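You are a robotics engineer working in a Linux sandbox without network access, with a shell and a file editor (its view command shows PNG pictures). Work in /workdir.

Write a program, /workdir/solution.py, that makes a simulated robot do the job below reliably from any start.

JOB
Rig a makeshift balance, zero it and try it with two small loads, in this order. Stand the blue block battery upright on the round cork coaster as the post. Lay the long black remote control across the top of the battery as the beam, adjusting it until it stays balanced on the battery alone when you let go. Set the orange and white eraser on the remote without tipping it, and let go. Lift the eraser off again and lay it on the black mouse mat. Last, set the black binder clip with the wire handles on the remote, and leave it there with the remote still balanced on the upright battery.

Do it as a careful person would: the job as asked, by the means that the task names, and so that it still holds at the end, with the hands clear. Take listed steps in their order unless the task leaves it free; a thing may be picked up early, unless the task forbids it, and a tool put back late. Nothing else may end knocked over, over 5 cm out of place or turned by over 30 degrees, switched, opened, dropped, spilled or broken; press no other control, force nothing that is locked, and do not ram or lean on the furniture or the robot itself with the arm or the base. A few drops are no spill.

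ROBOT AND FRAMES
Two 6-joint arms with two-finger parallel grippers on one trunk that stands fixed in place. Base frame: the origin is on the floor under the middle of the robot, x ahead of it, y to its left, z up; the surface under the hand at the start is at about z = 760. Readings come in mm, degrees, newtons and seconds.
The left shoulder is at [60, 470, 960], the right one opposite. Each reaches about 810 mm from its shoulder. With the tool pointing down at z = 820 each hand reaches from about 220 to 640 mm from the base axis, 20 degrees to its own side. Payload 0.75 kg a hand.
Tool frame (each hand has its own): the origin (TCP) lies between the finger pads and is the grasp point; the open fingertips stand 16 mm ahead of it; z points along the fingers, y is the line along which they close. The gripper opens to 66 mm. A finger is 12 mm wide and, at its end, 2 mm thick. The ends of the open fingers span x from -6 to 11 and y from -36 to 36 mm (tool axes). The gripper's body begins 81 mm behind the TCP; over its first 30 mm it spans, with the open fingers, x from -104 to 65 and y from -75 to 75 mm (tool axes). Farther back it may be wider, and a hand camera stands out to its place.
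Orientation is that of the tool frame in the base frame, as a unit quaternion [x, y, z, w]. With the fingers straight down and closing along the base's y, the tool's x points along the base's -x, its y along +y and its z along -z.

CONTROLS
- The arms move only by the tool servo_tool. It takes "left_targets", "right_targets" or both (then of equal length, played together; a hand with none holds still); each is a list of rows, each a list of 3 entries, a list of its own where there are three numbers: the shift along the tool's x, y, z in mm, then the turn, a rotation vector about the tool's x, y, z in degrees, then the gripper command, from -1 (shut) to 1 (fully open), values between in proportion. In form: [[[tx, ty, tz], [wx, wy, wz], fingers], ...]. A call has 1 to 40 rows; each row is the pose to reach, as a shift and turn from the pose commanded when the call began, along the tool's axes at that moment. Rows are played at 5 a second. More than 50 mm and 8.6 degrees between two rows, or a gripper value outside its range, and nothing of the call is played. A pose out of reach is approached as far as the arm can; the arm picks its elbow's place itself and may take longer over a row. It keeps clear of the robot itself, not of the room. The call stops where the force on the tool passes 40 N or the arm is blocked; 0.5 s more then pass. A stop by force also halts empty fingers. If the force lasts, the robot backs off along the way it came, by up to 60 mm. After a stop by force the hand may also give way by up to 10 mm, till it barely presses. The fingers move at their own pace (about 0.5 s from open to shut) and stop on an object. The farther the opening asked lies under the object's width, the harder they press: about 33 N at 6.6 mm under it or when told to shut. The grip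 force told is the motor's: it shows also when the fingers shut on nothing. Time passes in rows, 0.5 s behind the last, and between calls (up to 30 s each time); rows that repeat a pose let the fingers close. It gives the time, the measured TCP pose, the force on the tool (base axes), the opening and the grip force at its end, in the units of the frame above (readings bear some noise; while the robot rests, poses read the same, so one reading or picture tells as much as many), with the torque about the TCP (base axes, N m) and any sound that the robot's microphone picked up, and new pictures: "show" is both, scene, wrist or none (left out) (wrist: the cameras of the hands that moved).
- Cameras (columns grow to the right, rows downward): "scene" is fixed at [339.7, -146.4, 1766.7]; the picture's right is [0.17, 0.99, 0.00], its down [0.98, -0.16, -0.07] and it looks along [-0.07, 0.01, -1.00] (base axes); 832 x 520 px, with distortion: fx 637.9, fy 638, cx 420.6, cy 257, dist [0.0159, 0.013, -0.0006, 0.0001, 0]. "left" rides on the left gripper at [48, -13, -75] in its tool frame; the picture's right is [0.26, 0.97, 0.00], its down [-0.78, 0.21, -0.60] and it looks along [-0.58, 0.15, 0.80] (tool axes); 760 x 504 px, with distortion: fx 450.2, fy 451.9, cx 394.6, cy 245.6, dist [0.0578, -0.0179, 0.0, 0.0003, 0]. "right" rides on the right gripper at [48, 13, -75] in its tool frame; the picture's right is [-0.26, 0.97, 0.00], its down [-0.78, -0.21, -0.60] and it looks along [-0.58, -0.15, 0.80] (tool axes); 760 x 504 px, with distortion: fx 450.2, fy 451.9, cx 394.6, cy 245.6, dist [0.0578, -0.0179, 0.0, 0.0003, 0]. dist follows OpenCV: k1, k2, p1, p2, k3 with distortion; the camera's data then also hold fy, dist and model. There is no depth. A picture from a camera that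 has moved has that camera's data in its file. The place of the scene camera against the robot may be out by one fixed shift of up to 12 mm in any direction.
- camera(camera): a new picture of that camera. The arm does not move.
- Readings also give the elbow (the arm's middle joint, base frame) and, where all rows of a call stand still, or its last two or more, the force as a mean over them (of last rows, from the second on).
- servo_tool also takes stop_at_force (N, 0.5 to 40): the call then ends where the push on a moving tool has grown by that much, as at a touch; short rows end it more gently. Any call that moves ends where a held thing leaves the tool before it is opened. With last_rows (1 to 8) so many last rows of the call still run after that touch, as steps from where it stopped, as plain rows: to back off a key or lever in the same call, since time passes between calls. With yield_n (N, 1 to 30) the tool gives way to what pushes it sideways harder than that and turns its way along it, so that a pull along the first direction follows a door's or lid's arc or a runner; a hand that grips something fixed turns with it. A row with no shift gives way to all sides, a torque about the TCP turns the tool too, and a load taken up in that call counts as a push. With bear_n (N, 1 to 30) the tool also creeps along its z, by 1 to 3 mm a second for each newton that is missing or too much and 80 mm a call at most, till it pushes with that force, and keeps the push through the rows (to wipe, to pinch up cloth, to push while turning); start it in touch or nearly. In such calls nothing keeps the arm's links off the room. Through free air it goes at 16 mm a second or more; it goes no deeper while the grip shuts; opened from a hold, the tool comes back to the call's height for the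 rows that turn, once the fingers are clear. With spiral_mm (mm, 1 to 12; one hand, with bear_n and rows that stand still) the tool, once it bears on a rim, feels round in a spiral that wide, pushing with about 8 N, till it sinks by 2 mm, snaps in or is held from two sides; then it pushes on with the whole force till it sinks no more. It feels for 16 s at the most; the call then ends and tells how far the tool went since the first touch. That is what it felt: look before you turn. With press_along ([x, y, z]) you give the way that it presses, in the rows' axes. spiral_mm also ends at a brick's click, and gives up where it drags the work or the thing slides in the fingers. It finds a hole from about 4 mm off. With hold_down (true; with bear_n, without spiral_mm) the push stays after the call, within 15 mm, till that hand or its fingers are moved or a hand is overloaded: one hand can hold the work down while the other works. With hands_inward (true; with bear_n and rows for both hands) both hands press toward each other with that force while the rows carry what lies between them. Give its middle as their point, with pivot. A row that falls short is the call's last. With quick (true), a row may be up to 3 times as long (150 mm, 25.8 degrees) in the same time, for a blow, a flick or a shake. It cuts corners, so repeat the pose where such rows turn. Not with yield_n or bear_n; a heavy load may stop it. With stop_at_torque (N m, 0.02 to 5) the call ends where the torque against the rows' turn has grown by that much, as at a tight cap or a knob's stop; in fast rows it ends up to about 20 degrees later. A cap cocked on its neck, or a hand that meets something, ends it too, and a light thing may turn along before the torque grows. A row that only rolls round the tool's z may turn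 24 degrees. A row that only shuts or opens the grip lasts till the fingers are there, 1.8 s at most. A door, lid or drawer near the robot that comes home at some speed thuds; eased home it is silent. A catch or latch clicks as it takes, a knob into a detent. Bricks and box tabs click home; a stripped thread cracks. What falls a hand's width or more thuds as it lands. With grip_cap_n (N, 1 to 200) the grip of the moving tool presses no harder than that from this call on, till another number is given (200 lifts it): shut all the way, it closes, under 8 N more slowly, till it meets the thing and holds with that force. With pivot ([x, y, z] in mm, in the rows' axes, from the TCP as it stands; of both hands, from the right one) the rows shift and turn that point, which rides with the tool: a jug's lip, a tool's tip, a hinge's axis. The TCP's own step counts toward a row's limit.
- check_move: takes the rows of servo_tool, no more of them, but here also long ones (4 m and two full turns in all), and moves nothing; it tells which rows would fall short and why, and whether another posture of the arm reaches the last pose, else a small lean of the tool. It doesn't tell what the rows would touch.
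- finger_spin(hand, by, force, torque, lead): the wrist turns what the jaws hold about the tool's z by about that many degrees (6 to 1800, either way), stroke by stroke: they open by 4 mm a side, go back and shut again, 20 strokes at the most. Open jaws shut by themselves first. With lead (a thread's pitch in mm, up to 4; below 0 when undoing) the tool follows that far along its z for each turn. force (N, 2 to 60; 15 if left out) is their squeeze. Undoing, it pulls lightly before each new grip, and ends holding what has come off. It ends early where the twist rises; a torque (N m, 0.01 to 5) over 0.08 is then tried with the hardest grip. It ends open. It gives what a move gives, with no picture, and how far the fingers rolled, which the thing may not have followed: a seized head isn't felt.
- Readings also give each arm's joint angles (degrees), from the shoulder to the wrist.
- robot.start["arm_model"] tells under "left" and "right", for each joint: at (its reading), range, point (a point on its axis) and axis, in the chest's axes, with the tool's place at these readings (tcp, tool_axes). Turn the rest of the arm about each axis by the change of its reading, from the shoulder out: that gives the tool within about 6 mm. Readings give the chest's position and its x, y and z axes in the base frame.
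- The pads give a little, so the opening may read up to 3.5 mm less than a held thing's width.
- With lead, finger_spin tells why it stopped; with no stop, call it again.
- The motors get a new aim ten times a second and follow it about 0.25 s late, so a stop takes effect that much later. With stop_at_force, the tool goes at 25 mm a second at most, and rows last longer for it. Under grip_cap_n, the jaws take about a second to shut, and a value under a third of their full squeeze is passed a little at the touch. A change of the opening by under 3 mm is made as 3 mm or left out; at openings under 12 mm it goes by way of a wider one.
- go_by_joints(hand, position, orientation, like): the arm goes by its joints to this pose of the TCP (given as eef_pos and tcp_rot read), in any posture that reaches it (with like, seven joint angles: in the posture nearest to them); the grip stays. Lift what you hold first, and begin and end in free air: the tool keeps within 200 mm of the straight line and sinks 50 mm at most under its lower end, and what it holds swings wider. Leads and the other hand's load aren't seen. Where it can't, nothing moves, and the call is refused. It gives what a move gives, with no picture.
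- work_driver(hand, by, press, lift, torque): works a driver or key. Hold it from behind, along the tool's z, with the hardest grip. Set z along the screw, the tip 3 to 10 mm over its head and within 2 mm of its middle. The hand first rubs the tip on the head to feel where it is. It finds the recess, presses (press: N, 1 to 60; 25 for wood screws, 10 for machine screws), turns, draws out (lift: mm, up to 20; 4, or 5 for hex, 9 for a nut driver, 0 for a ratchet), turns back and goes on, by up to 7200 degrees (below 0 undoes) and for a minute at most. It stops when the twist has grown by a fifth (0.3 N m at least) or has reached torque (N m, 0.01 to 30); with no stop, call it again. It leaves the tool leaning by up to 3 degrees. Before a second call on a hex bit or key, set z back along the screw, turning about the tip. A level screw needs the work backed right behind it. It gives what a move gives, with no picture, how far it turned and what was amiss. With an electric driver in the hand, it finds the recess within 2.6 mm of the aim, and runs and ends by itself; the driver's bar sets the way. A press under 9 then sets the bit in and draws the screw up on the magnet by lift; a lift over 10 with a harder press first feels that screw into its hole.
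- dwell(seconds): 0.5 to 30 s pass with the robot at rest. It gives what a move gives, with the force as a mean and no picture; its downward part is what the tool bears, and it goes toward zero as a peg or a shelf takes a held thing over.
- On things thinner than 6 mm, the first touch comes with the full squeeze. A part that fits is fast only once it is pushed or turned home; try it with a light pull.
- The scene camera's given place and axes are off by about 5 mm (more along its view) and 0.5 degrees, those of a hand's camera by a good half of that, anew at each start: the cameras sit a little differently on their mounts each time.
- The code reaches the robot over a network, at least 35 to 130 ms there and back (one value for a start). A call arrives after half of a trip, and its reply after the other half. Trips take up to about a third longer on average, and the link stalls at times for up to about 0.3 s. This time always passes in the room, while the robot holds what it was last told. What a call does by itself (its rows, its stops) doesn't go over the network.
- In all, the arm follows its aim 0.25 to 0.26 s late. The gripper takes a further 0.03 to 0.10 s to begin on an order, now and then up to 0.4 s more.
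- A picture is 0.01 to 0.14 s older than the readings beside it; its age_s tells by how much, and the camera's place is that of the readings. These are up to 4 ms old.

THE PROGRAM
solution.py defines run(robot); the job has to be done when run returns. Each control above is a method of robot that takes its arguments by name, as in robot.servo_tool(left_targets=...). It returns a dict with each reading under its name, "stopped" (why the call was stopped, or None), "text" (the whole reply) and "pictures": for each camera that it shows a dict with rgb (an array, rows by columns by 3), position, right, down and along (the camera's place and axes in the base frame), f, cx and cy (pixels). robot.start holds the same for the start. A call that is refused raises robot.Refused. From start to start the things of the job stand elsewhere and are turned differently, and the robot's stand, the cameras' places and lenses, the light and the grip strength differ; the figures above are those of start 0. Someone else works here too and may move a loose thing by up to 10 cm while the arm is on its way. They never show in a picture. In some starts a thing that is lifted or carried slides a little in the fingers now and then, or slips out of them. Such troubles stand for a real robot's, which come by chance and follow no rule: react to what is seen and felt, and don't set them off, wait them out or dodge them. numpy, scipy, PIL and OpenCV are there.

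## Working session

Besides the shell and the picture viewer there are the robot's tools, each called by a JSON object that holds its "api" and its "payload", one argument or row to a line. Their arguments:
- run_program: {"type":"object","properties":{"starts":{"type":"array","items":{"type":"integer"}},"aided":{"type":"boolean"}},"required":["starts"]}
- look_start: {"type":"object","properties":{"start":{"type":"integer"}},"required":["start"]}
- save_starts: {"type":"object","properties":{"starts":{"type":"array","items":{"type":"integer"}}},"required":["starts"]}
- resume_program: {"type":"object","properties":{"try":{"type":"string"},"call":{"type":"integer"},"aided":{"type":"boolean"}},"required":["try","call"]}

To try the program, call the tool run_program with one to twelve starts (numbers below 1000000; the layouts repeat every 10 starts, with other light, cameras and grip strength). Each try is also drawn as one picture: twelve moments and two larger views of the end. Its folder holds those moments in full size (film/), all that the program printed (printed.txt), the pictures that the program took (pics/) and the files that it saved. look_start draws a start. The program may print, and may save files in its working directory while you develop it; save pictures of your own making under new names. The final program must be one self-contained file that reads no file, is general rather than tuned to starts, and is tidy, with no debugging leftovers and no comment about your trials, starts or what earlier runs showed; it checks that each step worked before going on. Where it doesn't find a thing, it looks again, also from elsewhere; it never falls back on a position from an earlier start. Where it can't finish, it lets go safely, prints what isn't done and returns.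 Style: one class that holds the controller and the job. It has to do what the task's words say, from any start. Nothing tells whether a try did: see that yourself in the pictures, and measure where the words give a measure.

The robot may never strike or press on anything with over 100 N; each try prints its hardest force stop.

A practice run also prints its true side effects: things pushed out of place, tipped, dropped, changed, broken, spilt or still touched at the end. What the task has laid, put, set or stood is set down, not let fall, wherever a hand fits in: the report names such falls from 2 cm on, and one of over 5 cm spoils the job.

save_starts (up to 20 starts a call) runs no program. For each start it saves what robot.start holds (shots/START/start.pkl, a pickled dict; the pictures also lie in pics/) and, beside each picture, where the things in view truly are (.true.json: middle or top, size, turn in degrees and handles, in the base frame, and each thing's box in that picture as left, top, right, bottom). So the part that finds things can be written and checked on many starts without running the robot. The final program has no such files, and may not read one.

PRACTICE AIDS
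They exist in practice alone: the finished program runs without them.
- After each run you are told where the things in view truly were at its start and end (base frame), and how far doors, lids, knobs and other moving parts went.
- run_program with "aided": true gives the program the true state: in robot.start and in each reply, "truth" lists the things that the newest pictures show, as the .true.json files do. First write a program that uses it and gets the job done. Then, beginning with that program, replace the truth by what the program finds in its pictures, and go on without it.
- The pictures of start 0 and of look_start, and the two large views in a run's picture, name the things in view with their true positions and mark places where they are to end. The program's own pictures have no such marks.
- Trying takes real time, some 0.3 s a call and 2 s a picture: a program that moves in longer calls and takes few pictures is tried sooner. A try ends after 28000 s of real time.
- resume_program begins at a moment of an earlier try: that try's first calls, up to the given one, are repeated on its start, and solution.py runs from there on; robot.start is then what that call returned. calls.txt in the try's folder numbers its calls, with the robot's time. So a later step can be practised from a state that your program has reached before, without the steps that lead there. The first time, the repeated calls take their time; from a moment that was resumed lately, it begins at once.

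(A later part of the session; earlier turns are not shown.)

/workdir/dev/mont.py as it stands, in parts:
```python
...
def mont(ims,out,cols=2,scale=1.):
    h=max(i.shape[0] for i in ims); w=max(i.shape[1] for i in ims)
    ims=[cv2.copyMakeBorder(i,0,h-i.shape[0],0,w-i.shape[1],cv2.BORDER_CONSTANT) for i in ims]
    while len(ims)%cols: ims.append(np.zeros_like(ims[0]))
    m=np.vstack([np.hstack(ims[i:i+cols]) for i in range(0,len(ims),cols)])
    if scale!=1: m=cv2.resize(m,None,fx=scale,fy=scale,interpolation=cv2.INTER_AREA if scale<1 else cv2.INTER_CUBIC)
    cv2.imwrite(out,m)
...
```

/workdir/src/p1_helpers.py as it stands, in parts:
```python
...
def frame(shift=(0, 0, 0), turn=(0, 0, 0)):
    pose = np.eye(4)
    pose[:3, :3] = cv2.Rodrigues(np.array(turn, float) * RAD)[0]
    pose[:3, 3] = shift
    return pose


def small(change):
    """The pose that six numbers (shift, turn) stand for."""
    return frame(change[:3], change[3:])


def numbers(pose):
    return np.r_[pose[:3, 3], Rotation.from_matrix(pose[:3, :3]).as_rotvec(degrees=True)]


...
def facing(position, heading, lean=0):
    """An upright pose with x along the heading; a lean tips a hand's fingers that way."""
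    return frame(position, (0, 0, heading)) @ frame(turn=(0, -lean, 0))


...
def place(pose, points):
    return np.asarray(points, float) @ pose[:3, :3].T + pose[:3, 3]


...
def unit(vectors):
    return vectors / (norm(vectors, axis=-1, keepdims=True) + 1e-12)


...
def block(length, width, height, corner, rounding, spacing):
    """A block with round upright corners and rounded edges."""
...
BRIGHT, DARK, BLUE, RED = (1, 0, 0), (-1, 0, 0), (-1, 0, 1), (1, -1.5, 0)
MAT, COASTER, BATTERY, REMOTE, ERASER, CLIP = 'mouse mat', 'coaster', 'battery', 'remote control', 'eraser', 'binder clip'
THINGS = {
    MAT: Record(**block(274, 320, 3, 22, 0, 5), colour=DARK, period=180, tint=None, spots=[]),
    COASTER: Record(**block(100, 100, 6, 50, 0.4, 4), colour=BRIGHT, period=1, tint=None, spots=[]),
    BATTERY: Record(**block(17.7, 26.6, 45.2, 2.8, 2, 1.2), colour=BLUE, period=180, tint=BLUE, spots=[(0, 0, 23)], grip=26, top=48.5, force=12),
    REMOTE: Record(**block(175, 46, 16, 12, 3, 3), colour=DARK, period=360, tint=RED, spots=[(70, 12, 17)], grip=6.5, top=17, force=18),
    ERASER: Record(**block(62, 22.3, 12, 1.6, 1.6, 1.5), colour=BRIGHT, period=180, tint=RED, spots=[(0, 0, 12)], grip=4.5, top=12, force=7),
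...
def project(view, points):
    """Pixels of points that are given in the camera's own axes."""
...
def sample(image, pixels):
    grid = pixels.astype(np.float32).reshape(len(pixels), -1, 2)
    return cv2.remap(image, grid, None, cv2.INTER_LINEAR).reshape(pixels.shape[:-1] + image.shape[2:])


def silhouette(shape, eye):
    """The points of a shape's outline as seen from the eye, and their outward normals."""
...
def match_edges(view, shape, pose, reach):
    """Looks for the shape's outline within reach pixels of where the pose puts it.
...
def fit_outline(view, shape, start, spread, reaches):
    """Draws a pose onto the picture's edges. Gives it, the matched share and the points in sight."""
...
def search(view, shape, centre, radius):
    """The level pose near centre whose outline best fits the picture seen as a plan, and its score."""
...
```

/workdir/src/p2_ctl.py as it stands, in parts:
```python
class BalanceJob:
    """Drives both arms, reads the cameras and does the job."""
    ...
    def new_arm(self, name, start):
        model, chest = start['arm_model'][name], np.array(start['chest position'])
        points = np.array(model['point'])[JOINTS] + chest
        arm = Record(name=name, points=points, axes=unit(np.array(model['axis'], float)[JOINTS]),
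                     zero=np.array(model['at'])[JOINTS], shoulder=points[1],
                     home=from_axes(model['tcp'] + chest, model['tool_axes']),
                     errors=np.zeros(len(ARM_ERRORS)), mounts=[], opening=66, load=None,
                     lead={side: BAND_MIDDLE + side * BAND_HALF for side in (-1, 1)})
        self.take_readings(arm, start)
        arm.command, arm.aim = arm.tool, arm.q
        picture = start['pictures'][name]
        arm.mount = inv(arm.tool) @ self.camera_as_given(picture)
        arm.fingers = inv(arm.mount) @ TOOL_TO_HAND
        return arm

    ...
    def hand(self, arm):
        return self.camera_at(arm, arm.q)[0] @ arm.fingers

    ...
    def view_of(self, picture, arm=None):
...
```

```bash
cd /workdir; cat > dev/load.py <<'E'
import sys,pickle,json,time,glob,os,re
exec(''.join(open(f).read() for f in sorted(glob.glob('/workdir/src/p[0-9]*.py'))))
sys.path.insert(0,'/workdir/dev'); from mont import mont
np.set_printoptions(suppress=True,linewidth=190,precision=2,floatmode='fixed',sign=' ')
TN={'mouse mat':'mouse mat','coaster':'coaster','battery':'block battery','remote control':'remote control','eraser':'eraser','binder clip':'binder clip'}
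class Run:
    def __init__(s,run):
        s.dir='/workdir/runs/'+run; s.L=pickle.load(open(s.dir+'/log.pkl','rb'))
        files=[f for f in sorted(glob.glob(s.dir+'/pics/*.png'),key=lambda f:int(os.path.basename(f).split('_')[0])) if not os.path.basename(f).startswith('000')]
        s.idx=[i for i,d in enumerate(s.L) if i and d.get('pictures')]
        assert len(files)==len(s.idx),(len(files),len(s.idx))
        s.file=dict(zip(s.idx,files)); s.job=BalanceJob(Record(start=s.L[0]))
        t=open(s.dir+'/trace.txt').read(); s.trace=t
        m=re.search(r'(\d+) +\d+ frame off \[(.*?)\] (\S+)',t); s.cal=int(m.group(1)) if m else 0
        s.after=[i for i in s.idx if i>s.cal]
        if s.after and m:
            st=s.L[s.after[0]]['state']; c=s.raw(COASTER,s.after[0]); s.off=np.eye(4)
            if c is not None: s.off=frame(st['poses'][COASTER][:3,3],(0,0,float(m.group(3))))@frame(-c[:3,3])
    def cam(s,i): return list(s.L[i]['pictures'])[0]
    def rec(s,n,i):
        for d in s.L[i::-1]:
            for t in d.get('truth') or []:
                if t['name']==TN[n]: return t
    def raw(s,n,i):
        t=s.rec(n,i)
        if t is None: return None
        p=facing([*t['centre'][:2],t['centre'][2]-t['size'][2]/2],t['yaw']+(0 if n=='eraser' else 90))
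        return p@frame((-15,0,0)) if n==CLIP else p
    def true(s,n,i): return s.off@s.raw(n,i)
    def view(s,i):
        d=s.L[i]; name=s.cam(i); pic=dict(d['pictures'][name]); pic['rgb']=cv2.imread(s.file[i])[...,::-1].copy()
        st=d['state']; s.job.poses=dict(st['poses']); arm=None
        for a in s.job.arms:
            vars(a).update(st['arms'][a.name])
            if a.name==name: arm=a
        v=s.job.view_of(pic,arm); v.hand=s.job.hand(arm) if arm else None; v.i=i; v.gap=arm and arm.gap; v.load=arm and arm.load
        return v
    def where(s,pat):
        return sorted({int(l.split()[0]) for l in s.trace.splitlines() if re.search(pat,l) and l.split()[0].isdigit()})
def draw(view,items,gam=.7,r=10):
    im=np.ascontiguousarray((255*(view.rgb/255)**gam).astype(np.uint8)[...,::-1])
    for shape,pose in items:
        eye=inv(pose)@view.pose; P,_=silhouette(shape,eye[:3,3]); Q=place(inv(eye),P)
        for u in project(view,Q[Q[:,2]>20]): cv2.circle(im,tuple(np.clip(u*16,-1e6,1e6).astype(int)),r,(0,255,0),-1,cv2.LINE_AA,4)
    return im
def crop(im,view,p,w=130,h=None,k=2):
    u=project(view,place(inv(view.pose),p)); h=h or w
    return cv2.resize(cv2.getRectSubPix(im,(2*w,2*h),tuple(map(float,u))),None,fx=k,fy=k,interpolation=cv2.INTER_CUBIC)
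E
cat > /tmp/a.py <<'E'
exec(open('/workdir/dev/load.py').read())
ims=[]
for run in ('012_start0','013_start2','013_start3','013_start6'):
    R=Run(run); print(R.rec(REMOTE,R.after[0]))
    for i in R.where('measure remote')[-4:-1]:
        v=R.view(i); ims.append(draw(v,[(THINGS[REMOTE],R.true(REMOTE,i))]))
mont(ims,'/tmp/m1.png',3,.8)
E
python3 /tmp/a.py
```

```text
{'name': 'remote control', 'centre': [290.0, 168.0, 769.0], 'size': [46.0, 175.0, 17.0], 'yaw': 175.0, 'tilt': 0, 'foot_top_z': [760.0, 777.0]}
{'name': 'remote control', 'centre': [323.0, 170.0, 769.0], 'size': [46.0, 175.0, 17.0], 'yaw': -175.0, 'tilt': 0, 'foot_top_z': [760.0, 777.0]}
{'name': 'remote control', 'centre': [283.0, 124.0, 769.0], 'size': [46.0, 175.0, 17.0], 'yaw': 13.0, 'tilt': 0, 'foot_top_z': [760.0, 777.0]}
{'name': 'remote control', 'centre': [285.0, 171.0, 769.0], 'size': [46.0, 175.0, 17.0], 'yaw': 175.0, 'tilt': 0, 'foot_top_z': [760.0, 777.0]}
```

View /tmp/m1.png

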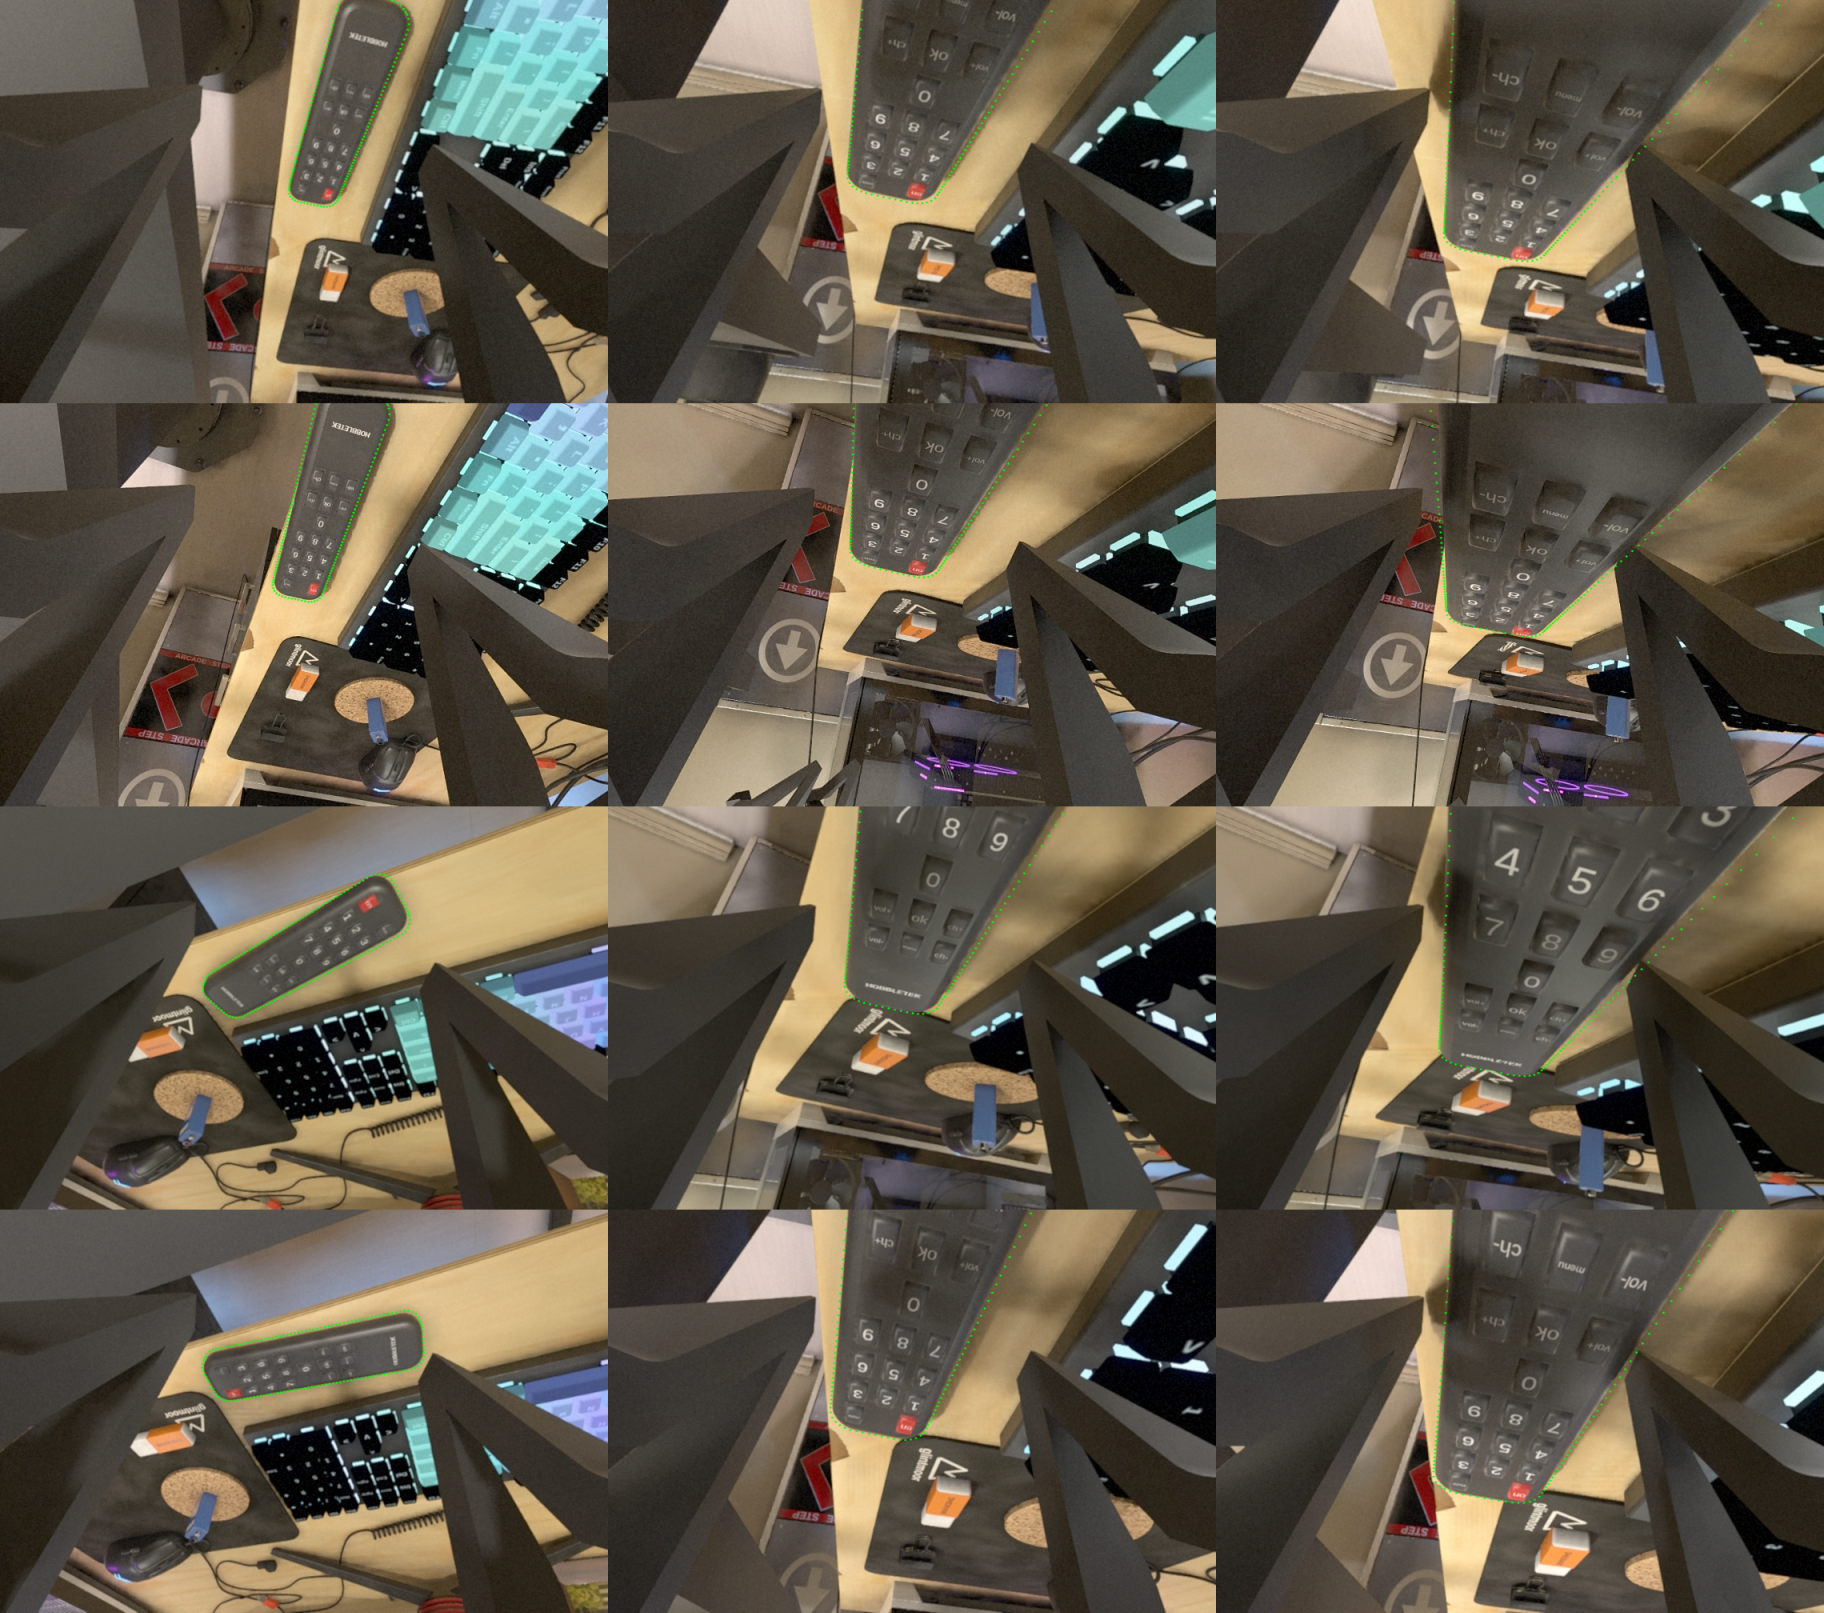

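```bash
cd /workdir; cat > /tmp/a.py <<'E'
exec(open('/workdir/dev/load.py').read())
from scipy.optimize import minimize
V=[]
for run in ('012_start0','013_start1','013_start2','013_start3','013_start4','013_start6'):
    R=Run(run)
    for i in R.where('measure remote')[:-1]:
        v=R.view(i); v.t=R.true(REMOTE,i); v.t[2,3]=760; V.append(v)
print(len(V))
def cost(p,show=False):
    sh=Record(**block(*p,3),colour=DARK); c=0;n=0
    for v in V:
        pose,share,cnt=fit_outline(v,sh,v.t,(2,2,.3,.1,.1,1),(10,6,4,3))
        m,_,k=match_edges(v,sh,pose,4); c+=np.minimum(m*m,2).sum()+2*(k-len(m)); n+=k
        if show: print('%.2f'%share,cnt,numbers(inv(v.t)@pose))
    return c/n
for p in [(175,46,16,12,3),(175,46,15,12,3),(175,46,15,12,5),(175,46,15,14,5),(175,46,15,14,6),(175,46,14,14,5),(175,46,15,16,5),(175,46,15,14,7),(175,46,16,14,7)]:
    print(p,'%.3f'%cost(p))
r=minimize(cost,[175,46,15,14,5],method='Nelder-Mead',options=dict(maxfev=120,initial_simplex=np.array([175,46,15,14,5.])+np.vstack([np.zeros(5),np.diag([1,.6,.8,1.5,1])])))
print(r.x,r.fun); cost(r.x,True)
E
python3 /tmp/a.py
```

```text
20
(175, 46, 16, 12, 3) 0.777
(175, 46, 15, 12, 3) 0.652
(175, 46, 15, 12, 5) 0.368
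(175, 46, 15, 14, 5) 0.306
(175, 46, 15, 14, 6) 0.316
(175, 46, 14, 14, 5) 0.325
(175, 46, 15, 16, 5) 0.388
(175, 46, 15, 14, 7) 0.504
(175, 46, 16, 14, 7) 0.332
[ 175.17   45.56   15.67   14.02    5.10] 0.26238962364076485
0.86 124 [ 0.42 -0.10 -0.49 -0.00  0.06 -0.04]
0.93 82 [ 1.06 -0.93  0.05  0.02  0.03 -0.11]
0.98 91 [-0.25 -0.49  0.92  0.03 -0.15 -0.09]
0.98 123 [-2.08  1.85 -0.12 -0.01  0.04  0.24]
0.95 78 [-1.93  1.14  0.41 -0.03  0.00  0.11]
0.89 90 [-1.57  1.00  0.94 -0.04  0.01  0.29]
0.92 119 [-0.09  0.92 -0.25  0.00 -0.01 -0.34]
0.90 80 [ 2.27 -0.23  0.05  0.02 -0.05 -0.68]
0.85 93 [ 0.08  0.26  1.03  0.00 -0.18 -0.35]
0.93 134 [-1.30  1.30 -0.11 -0.00  0.02  0.27]
1.00 134 [-1.29  0.30  0.33  0.00  0.05  0.37]
0.85 79 [-0.39  0.94  0.39 -0.01  0.07  0.36]
0.77 91 [-0.70  0.78  0.92 -0.02  0.20  0.28]
0.83 134 [ 1.27 -0.38 -0.24  0.01 -0.01  0.16]
1.00 78 [ 1.13 -0.28  0.29  0.02  0.01  0.11]
0.88 86 [ 0.88  0.13  0.70  0.03 -0.09  0.03]
0.96 134 [ 0.91  0.10 -0.15  0.01  0.03  0.21]
0.99 134 [ 0.38  0.78  0.68  0.03 -0.05  0.16]
0.88 80 [ 1.50 -0.28  0.17  0.01  0.03  0.23]
0.82 90 [ 1.44 -0.37  0.83  0.02  0.06  0.16]
```

```bash
cd /workdir; sed -i 's/block(175, 46, 16, 12, 3, 3)/block(175, 45.7, 15.7, 14, 5, 3)/' src/p1_helpers.py; cat > /tmp/a.py <<'E'
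exec(open('/workdir/dev/load.py').read())
ims=[]
def plan(v,pose,z=16.8,k=4):
    xs=np.arange(-95,95,1/k); ys=np.arange(-28,28,1/k)
    g=np.dstack(np.meshgrid(xs,ys[::-1],[z])); px=project(v,place(inv(v.pose)@pose,g))
    return (255*(sample(v.rgb,px)/255)**.7*(.5+.5*sample(v.free,px))[...,None]).astype(np.uint8)[...,::-1]
for run in ('012_start0','013_start3'):
    R=Run(run); I=R.where('measure remote')[-4:]
    for i in I:
        v=R.view(i); t=R.true(REMOTE,i); t[2,3]=760; pose,sh,c=fit_outline(v,THINGS[REMOTE],t,(2,2,.3,.1,.1,1),(10,6,4,3)); ims.append(plan(v,pose))
    for i in [j for j in R.idx if j>I[-1]][:9]:
        v=R.view(i); t=R.true(REMOTE,i); ims.append(plan(v,t))
    v=R.view(R.idx[-2]); ims.append(plan(v,R.true(REMOTE,R.idx[-2])))
n=len(ims)//2
mont([ims[k//2+n*(k%2)] for k in range(2*n)],'/tmp/m1.png',2,.62)
E
python3 /tmp/a.py
```

```text
(no output)
```

View /tmp/m1.png

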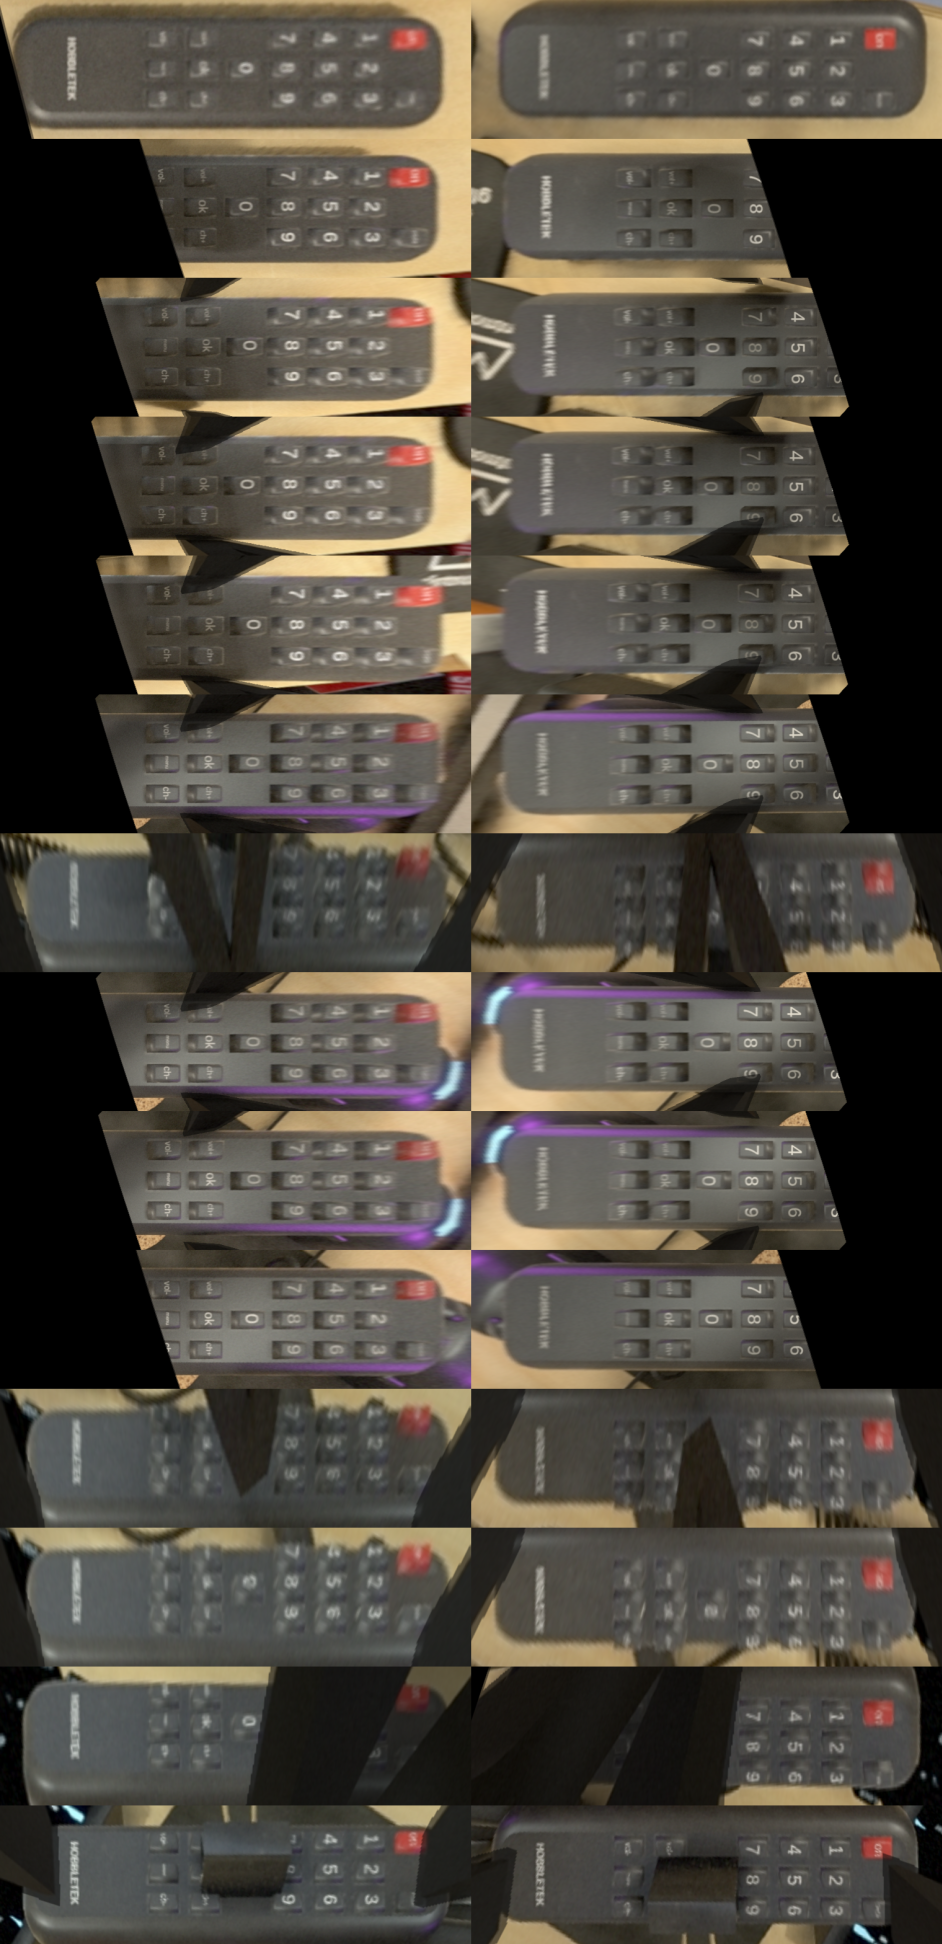

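```bash
cd /workdir; cat > /tmp/a.py <<'E'
exec(open('/workdir/dev/load.py').read())
ims=[]
for run in ('012_start0','013_start1','013_start2','013_start4'):
    R=Run(run); I=R.where('measure binder')[-4:-1]
    for i in I+[R.after[0]]:
        v=R.view(i); t=R.true(CLIP,i); t[2,3]=763
        pose,sh,c=fit_outline(v,THINGS[CLIP],t,(2,2,.3,.1,.1,2),(10,6,4,3))
        d=norm(v.pose[:3,3]-t[:3,3]); w=int(450*32/d)
        im=draw(v,[(THINGS[CLIP],pose)] if run=='012_start0' else [],.5,5); ims.append(cv2.resize(crop(im,v,place(t,(10,0,6)),w),(440,440),interpolation=cv2.INTER_CUBIC))
mont(ims,'/tmp/m1.png',4,1)
E
python3 /tmp/a.py
```

```text
(no output)
```

View /tmp/m1.png

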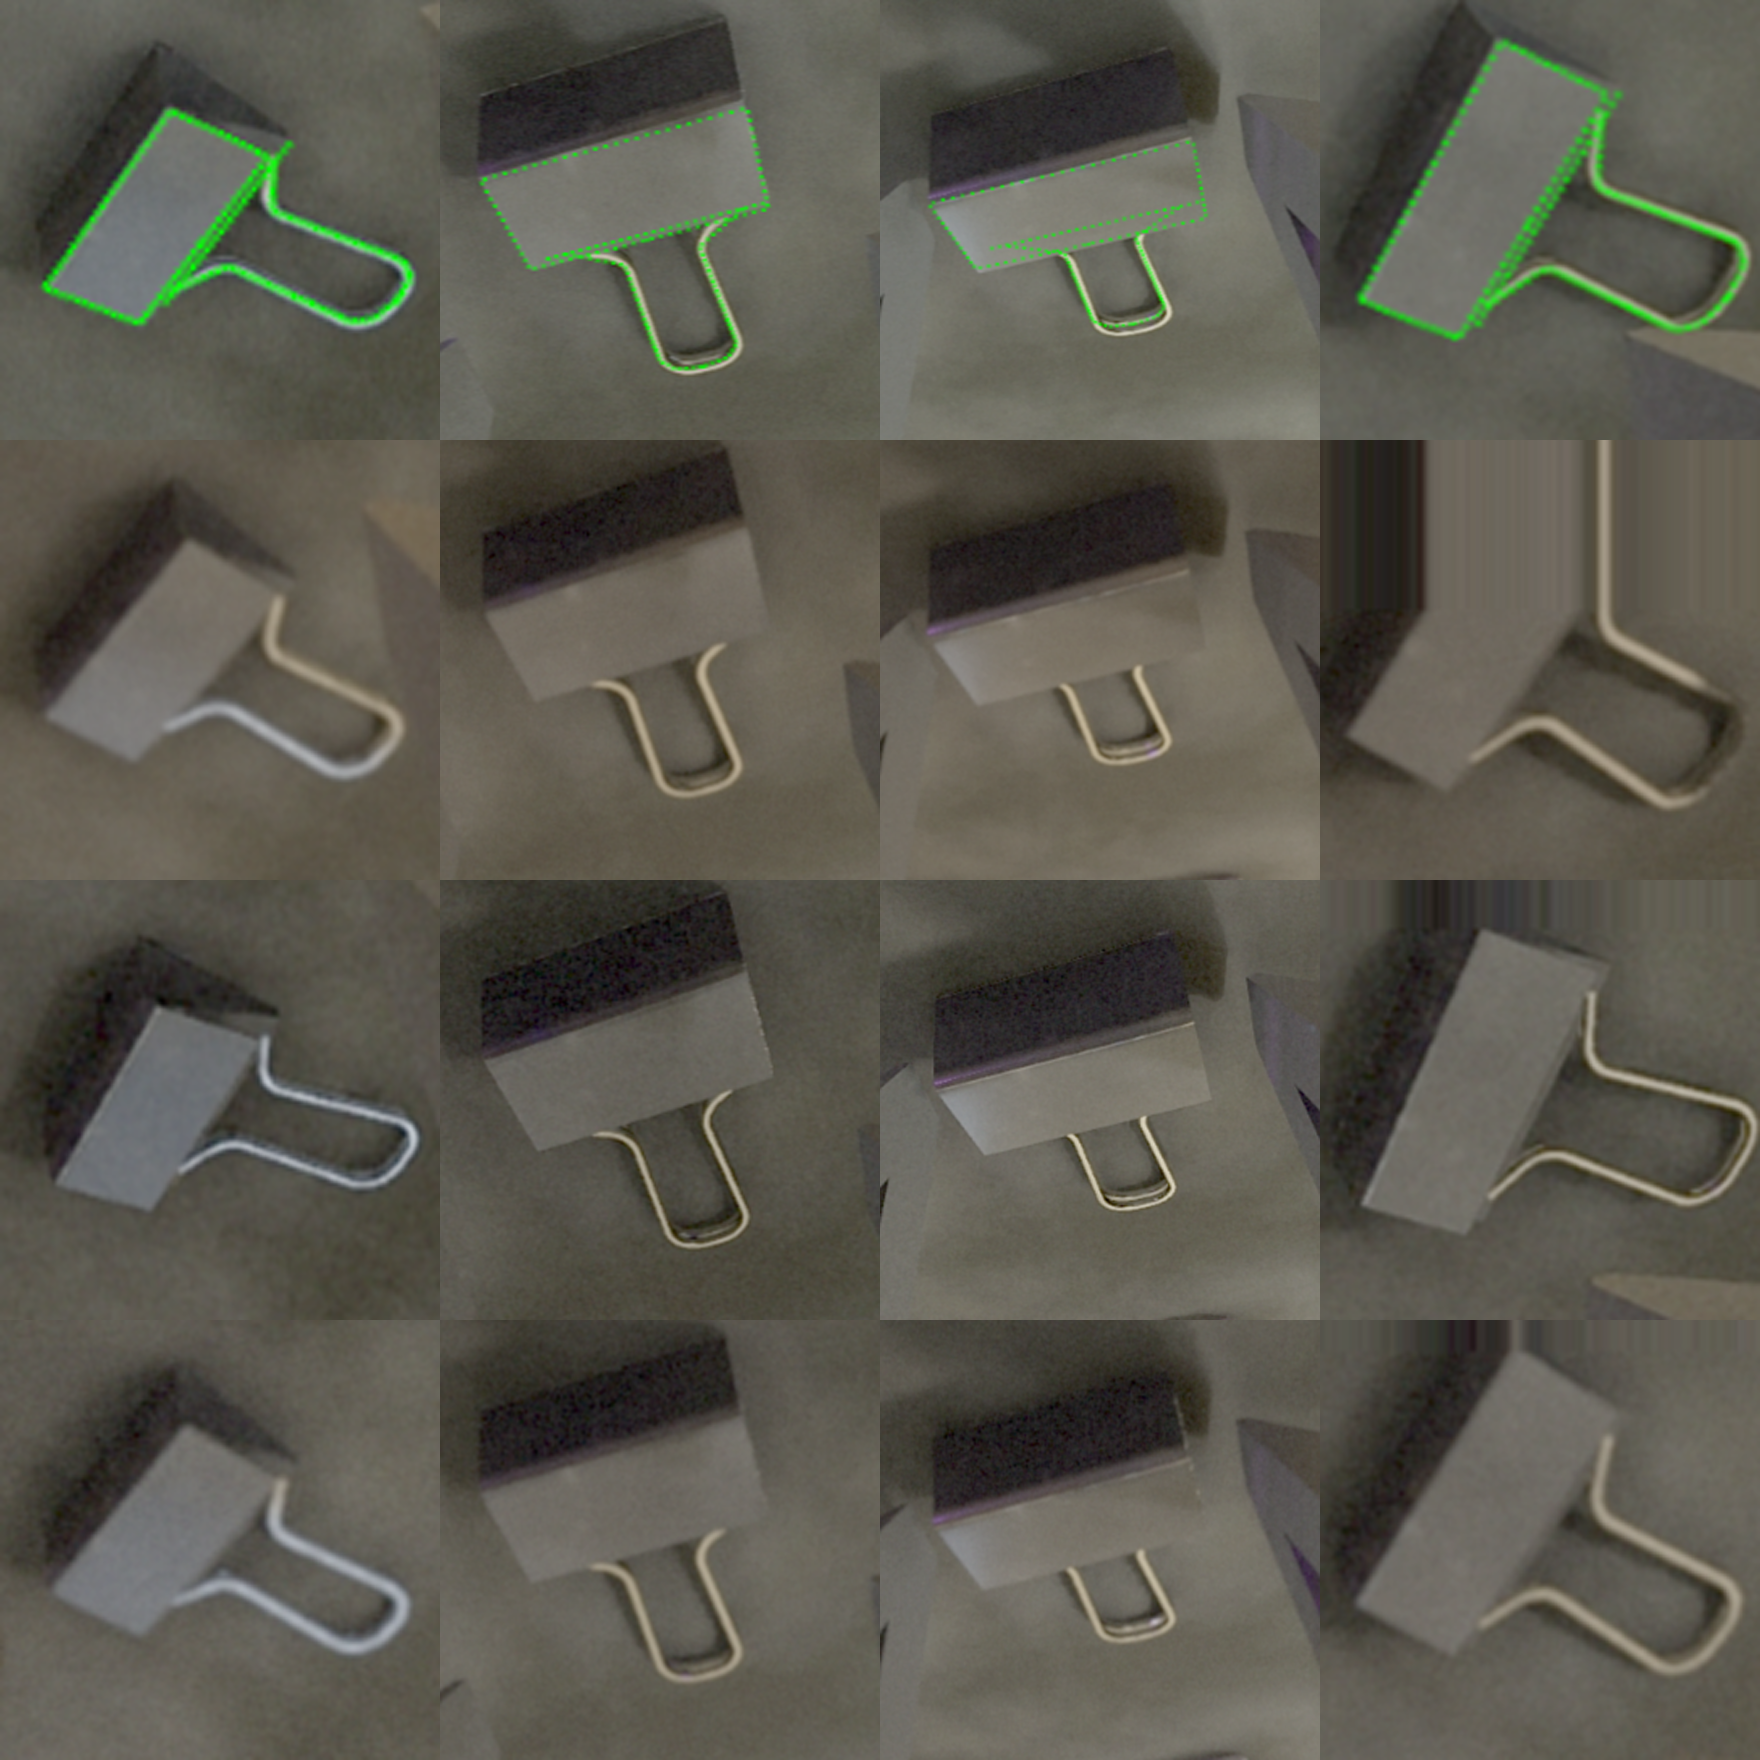

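```bash
cd /workdir; cat > /tmp/a.py <<'E'
exec(open('/workdir/dev/load.py').read())
from scipy.optimize import least_squares
V=[]
for run in ('012_start0','013_start1','013_start2','013_start3','013_start4','013_start6'):
    R=Run(run); I=R.where('measure binder')[:-1]+R.after[:1]+R.where('spot eraser right')[:1]
    for i in I:
        v=R.view(i); t=R.true(CLIP,i); t[2,3]=763
        v.t,sh,c=fit_outline(v,THINGS[CLIP],t,(2,2,.3,.1,.1,2),(10,6,4,3))
        if sh>.3 and c>100: V.append(v); v.t0=t
print(len(V))
names='x0 z0 x1 z1 w  xs ys zs xn yn zn xe ye ze xc yc xt zt xb'.split()
p0=np.array([-9.6,17,5.6,14.2,16, 9,13,7.5, 14,5.5,6.5, 37,6.5,2, 40,4.5, 41,1.3,-11.5])
def model(p):
    x0,z0,x1,z1,w,xs,ys,zs,xn,yn,zn,xe,ye,ze,xc,yc,xt,zt,xb=p
    segs=[]
    for s in (1,-1):
        segs+=[((x0,0,z0),(x0,s*w,z0),0),((x0,s*w,z0),(x1,s*w,z1),0),((x1,s*w,z1),(x1,0,z1),0),((xb,0,0),(xb,s*w,0),2),((xb,s*w,0),(x0,s*w,z0),2),
           ((xs,s*ys,zs),(xn,s*yn,zn),3),((xn,s*yn,zn),(xe,s*ye,ze),1),((xe,s*ye,ze),(xc,s*yc,(zt*2+ze)/3),1),((xc,s*yc,(zt*2+ze)/3),(xt,0,zt),1)]
    P=[];D=[];K=[]
    for k,(a,b,kind) in enumerate(segs):
        a,b=np.array(a,float),np.array(b,float); n=[8,8,8,8,8,4,12,3,3][k%9]
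        for f in (np.arange(n)+.5)/n*.9+.05: P.append(a+(b-a)*f); D.append(unit(b-a)); K.append(kind)
    return np.array(P),np.array(D),np.array(K)
p=p0.copy(); X=np.zeros((len(V),6))
for reach in (8,6,4,3):
    P,D,K=model(p); obs=[]
    for v,x in zip(V,X):
        T=inv(v.pose)@v.t@small(x); u=project(v,place(T,P)); d=unit(project(v,place(T,P+.1*D))-u); n=np.c_[-d[:,1],d[:,0]]
        eye=inv(T)[:3,3]; st=np.arange(-reach-4,reach+4.1,.25); prof=sample(v.rgb.mean(2),u[:,None]+st[:,None]*n[:,None])
        for o in (-1,1): prof=prof+sample(v.rgb.mean(2),u[:,None]+o*d[:,None]+st[:,None]*n[:,None])
        sg=max(4,4*.6*450/norm(eye))
        s=np.where((K%2==1)[:,None],-gaussian_filter1d(prof,sg,order=2)*sg*sg,abs(gaussian_filter1d(prof,5,order=1))*5)[:,16:-16]
        b=s.argmax(1); ok=(s.max(1)>4)&(b>0)&(b<s.shape[1]-1)&(sample(v.free,u)>.99)
        if eye[0]>-25: ok&=K!=2
        if eye[0]<-.5*eye[2]: ok&=K!=3
        obs.append((ok,u+st[16:-16][b][:,None]*n,n,450/norm(eye)))
    def res(z):
        P,_,_=model(z[:len(p)]); r=[(z[:len(p)]-p0)/3]
        for v,x,(ok,u,n,sc) in zip(V,z[len(p):].reshape(-1,6),obs):
            r.append(((project(v,place(inv(v.pose)@v.t@small(x),P))-u)*n).sum(1)[ok]/(.4+.1*sc))
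            r.append(numbers(inv(v.t0)@v.t@small(x))/np.array([1,1,.5,.1,.1,1])*2)
        return np.concatenate(r)
    z=least_squares(res,np.r_[p,X.ravel()],loss='cauchy',max_nfev=8).x; p=z[:len(p)]; X=z[len(p):].reshape(-1,6)
    print(dict(zip(names,p.round(1).tolist())),np.median(abs(res(z))))
print(np.mean([numbers(inv(v.t0)@v.t@small(x)) for v,x in zip(V,X)],0))
ims=[]
P,_,_=model(p)
for v,x in list(zip(V,X))[:12]:
    im=draw(v,[],.5); t=v.t@small(x)
    for u in project(v,place(inv(v.pose)@t,P)): cv2.circle(im,tuple((u*16).astype(int)),6,(0,255,0),-1,cv2.LINE_AA,4)
    ims.append(cv2.resize(crop(im,v,place(t,(10,0,6)),int(450*32/norm(v.pose[:3,3]-t[:3,3]))),(330,330),interpolation=cv2.INTER_CUBIC))
mont(ims,'/tmp/m1.png',4,1)
E
time python3 /tmp/a.py
```

```text
32
{'x0': -9.5, 'z0': 15.6, 'x1': 6.2, 'z1': 13.5, 'w': 16.2, 'xs': 8.6, 'ys': 12.7, 'zs': 8.0, 'xn': 13.8, 'yn': 5.3, 'zn': 5.8, 'xe': 37.0, 'ye': 6.6, 'ze': 2.1, 'xc': 39.8, 'yc': 4.7, 'xt': 40.4, 'zt': 3.1, 'xb': -11.3} 0.4486427366024559
{'x0': -9.0, 'z0': 14.7, 'x1': 6.4, 'z1': 13.0, 'w': 16.3, 'xs': 9.0, 'ys': 13.3, 'zs': 6.7, 'xn': 13.9, 'yn': 5.3, 'zn': 5.7, 'xe': 36.8, 'ye': 6.6, 'ze': 2.9, 'xc': 39.8, 'yc': 4.6, 'xt': 40.7, 'zt': 2.9, 'xb': -11.3} 0.27615075670255995
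{'x0': -8.9, 'z0': 14.5, 'x1': 6.6, 'z1': 12.9, 'w': 16.3, 'xs': 9.3, 'ys': 13.5, 'zs': 6.1, 'xn': 14.1, 'yn': 5.3, 'zn': 5.6, 'xe': 36.9, 'ye': 6.6, 'ze': 3.0, 'xc': 40.0, 'yc': 4.5, 'xt': 41.0, 'zt': 2.6, 'xb': -11.2} 0.2620370780131168
{'x0': -8.8, 'z0': 14.5, 'x1': 6.6, 'z1': 12.9, 'w': 16.3, 'xs': 9.3, 'ys': 13.5, 'zs': 6.1, 'xn': 14.1, 'yn': 5.3, 'zn': 5.6, 'xe': 36.9, 'ye': 6.6, 'ze': 3.0, 'xc': 40.1, 'yc': 4.5, 'xt': 41.0, 'zt': 2.6, 'xb': -11.2} 0.2895179679810901
[ 0.10 -0.74  0.16  0.00  0.01  0.31]
real	0m33.716s
user	0m38.307s
sys	0m0.312s
```

View /tmp/m1.png

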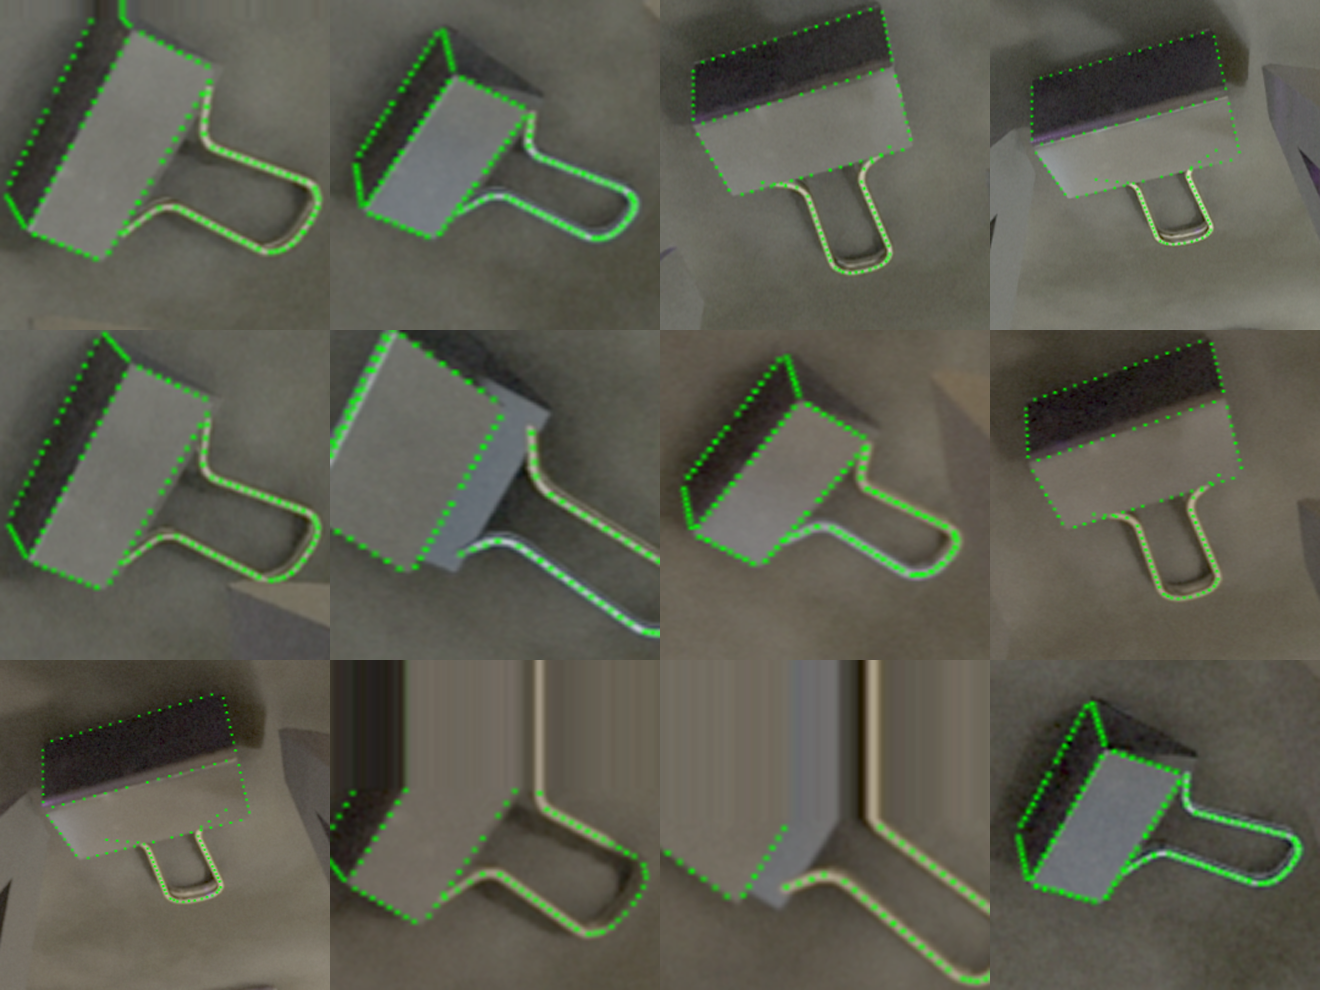

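```bash
cd /workdir; cp -r src dev/src_v1; python3 - <<'E'
exec(open('/workdir/dev/load.py').read())
R=Run('012_start0'); m=R.L[0]['arm_model']['right']; print({k:m[k] for k in ('range','at')}); print(np.array(m['point'])); print(m['tcp'])
# label centres on the remote, from the sharpest plan views
acc=[]
xs=np.arange(-85,85,.25); ys=np.arange(-20,20,.25)
for run in ('012_start0','013_start1','013_start2','013_start3','013_start4','013_start6'):
    R=Run(run); i=R.where('measure remote')[-4]; v=R.view(i); t=R.true(REMOTE,i); t[2,3]=760
    pose,sh,c=fit_outline(v,THINGS[REMOTE],t,(2,2,.3,.1,.1,1),(10,6,4,3))
    g=np.dstack(np.meshgrid(xs,ys,[16.9],indexing='ij')); p=sample(v.rgb[...,0],project(v,place(inv(v.pose)@pose,g)))
    p=cv2.morphologyEx(p,cv2.MORPH_TOPHAT,np.ones((13,13))); acc.append(p/p.std())
    b=cv2.GaussianBlur(p,(0,0),7); out=[]
    for x,y in [(4,0),(21,0),(37.5,0),(54,0),(37.5,12),(37.5,-12),(-13,0),(-66,0)]:
        w=(abs(xs-x)<5)[:,None]&(abs(ys-y)<(5 if x>-60 else .3))[None]; k=np.unravel_index((b*w).argmax(),b.shape); out+=[xs[k[0]],ys[k[1]]]
    print(np.array(out))
m=np.mean(acc,0); cv2.imwrite('/tmp/m1.png',cv2.resize(np.clip(m.T[::-1]*40,0,255).astype(np.uint8),None,fx=2,fy=2))
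b=cv2.GaussianBlur(m,(0,0),7); pk=(b==cv2.dilate(b,np.ones((25,25))))&(b>.8)
print([(xs[i],ys[j],round(float(b[i,j]),1)) for i,j in zip(*np.nonzero(pk))].__repr__().replace('np.float64',''))
E
```

```text
{'range': [[-175.0, 175.0], [-104.0, 70.0], [0.0, 0.0], [2.0, 178.0], [-175.0, 175.0], [-105.0, 126.0], [-175.0, 175.0]], 'at': [48.9, -8.12, 0.0, 110.39, 0.03, 78.07, 48.79]}
[[  60.00 -470.00  -48.10]
 [  60.00 -470.00    0.00]
 [  60.00 -470.00    0.00]
 [  70.90 -457.50  305.40]
 [ 199.30 -310.20  262.90]
 [ 263.60 -236.60  241.70]
 [ 263.10 -237.00  136.90]]
[262.8, -237.4, 41.9]
[  4.00   0.25  21.25   0.75  37.75   0.50  53.75   0.50  37.50  12.25  37.75 -11.50 -13.00  -0.25 -66.25   0.25]
[  2.75  -0.25  19.25  -0.25  36.25  -0.25  53.00  -0.25  36.00  11.75  35.75 -12.25 -14.25  -0.25 -65.50   0.25]
[  4.00   0.50  20.25   0.50  37.00   0.50  53.50   0.50  37.00  12.50  37.00 -11.75 -13.25   0.00 -66.25   0.25]
[  2.75  -0.25  19.00  -0.25  36.75  -0.50  53.50  -0.75  36.25  11.25  36.25 -12.50 -14.00  -0.75 -65.75   0.25]
[  4.25   0.25  21.00   0.50  38.00   0.50  55.00   0.25  37.75  12.25  37.25 -12.00 -12.75   0.00 -66.00  -0.25]
[  3.75   1.00  20.25   1.50  38.00   1.50  53.50   1.00  37.25  13.00  36.75 -11.50 -13.25   0.75 -65.75   0.25]
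[((-85.0), (6.0), 0.8), ((-77.75), (-20.0), 1.1), ((-66.0), (4.5), 2.7), ((-65.75), (-9.0), 2.5), ((-29.75), (-11.5), 1.5), ((-29.75), (0.0), 1.1), ((-29.75), (12.5), 1.4), ((-13.25), (-11.75), 1.2), ((-13.25), (0.0), 1.7), ((-13.0), (12.75), 1.2), ((3.75), (0.25), 2.8), ((20.0), (0.25), 1.7), ((20.25), (-12.25), 1.9), ((21.25), (12.25), 2.3), ((36.75), (-12.0), 1.9), ((36.75), (12.0), 2.3), ((37.25), (0.25), 2.1), ((53.5), (-12.25), 2.3), ((53.5), (12.5), 2.4), ((53.75), (0.25), 2.2), ((70.5), (-11.75), 1.0), ((70.5), (12.5), 0.9), ((77.75), (19.75), 1.3), ((78.5), (-20.0), 1.1), ((84.75), (2.5), 1.6)]
```

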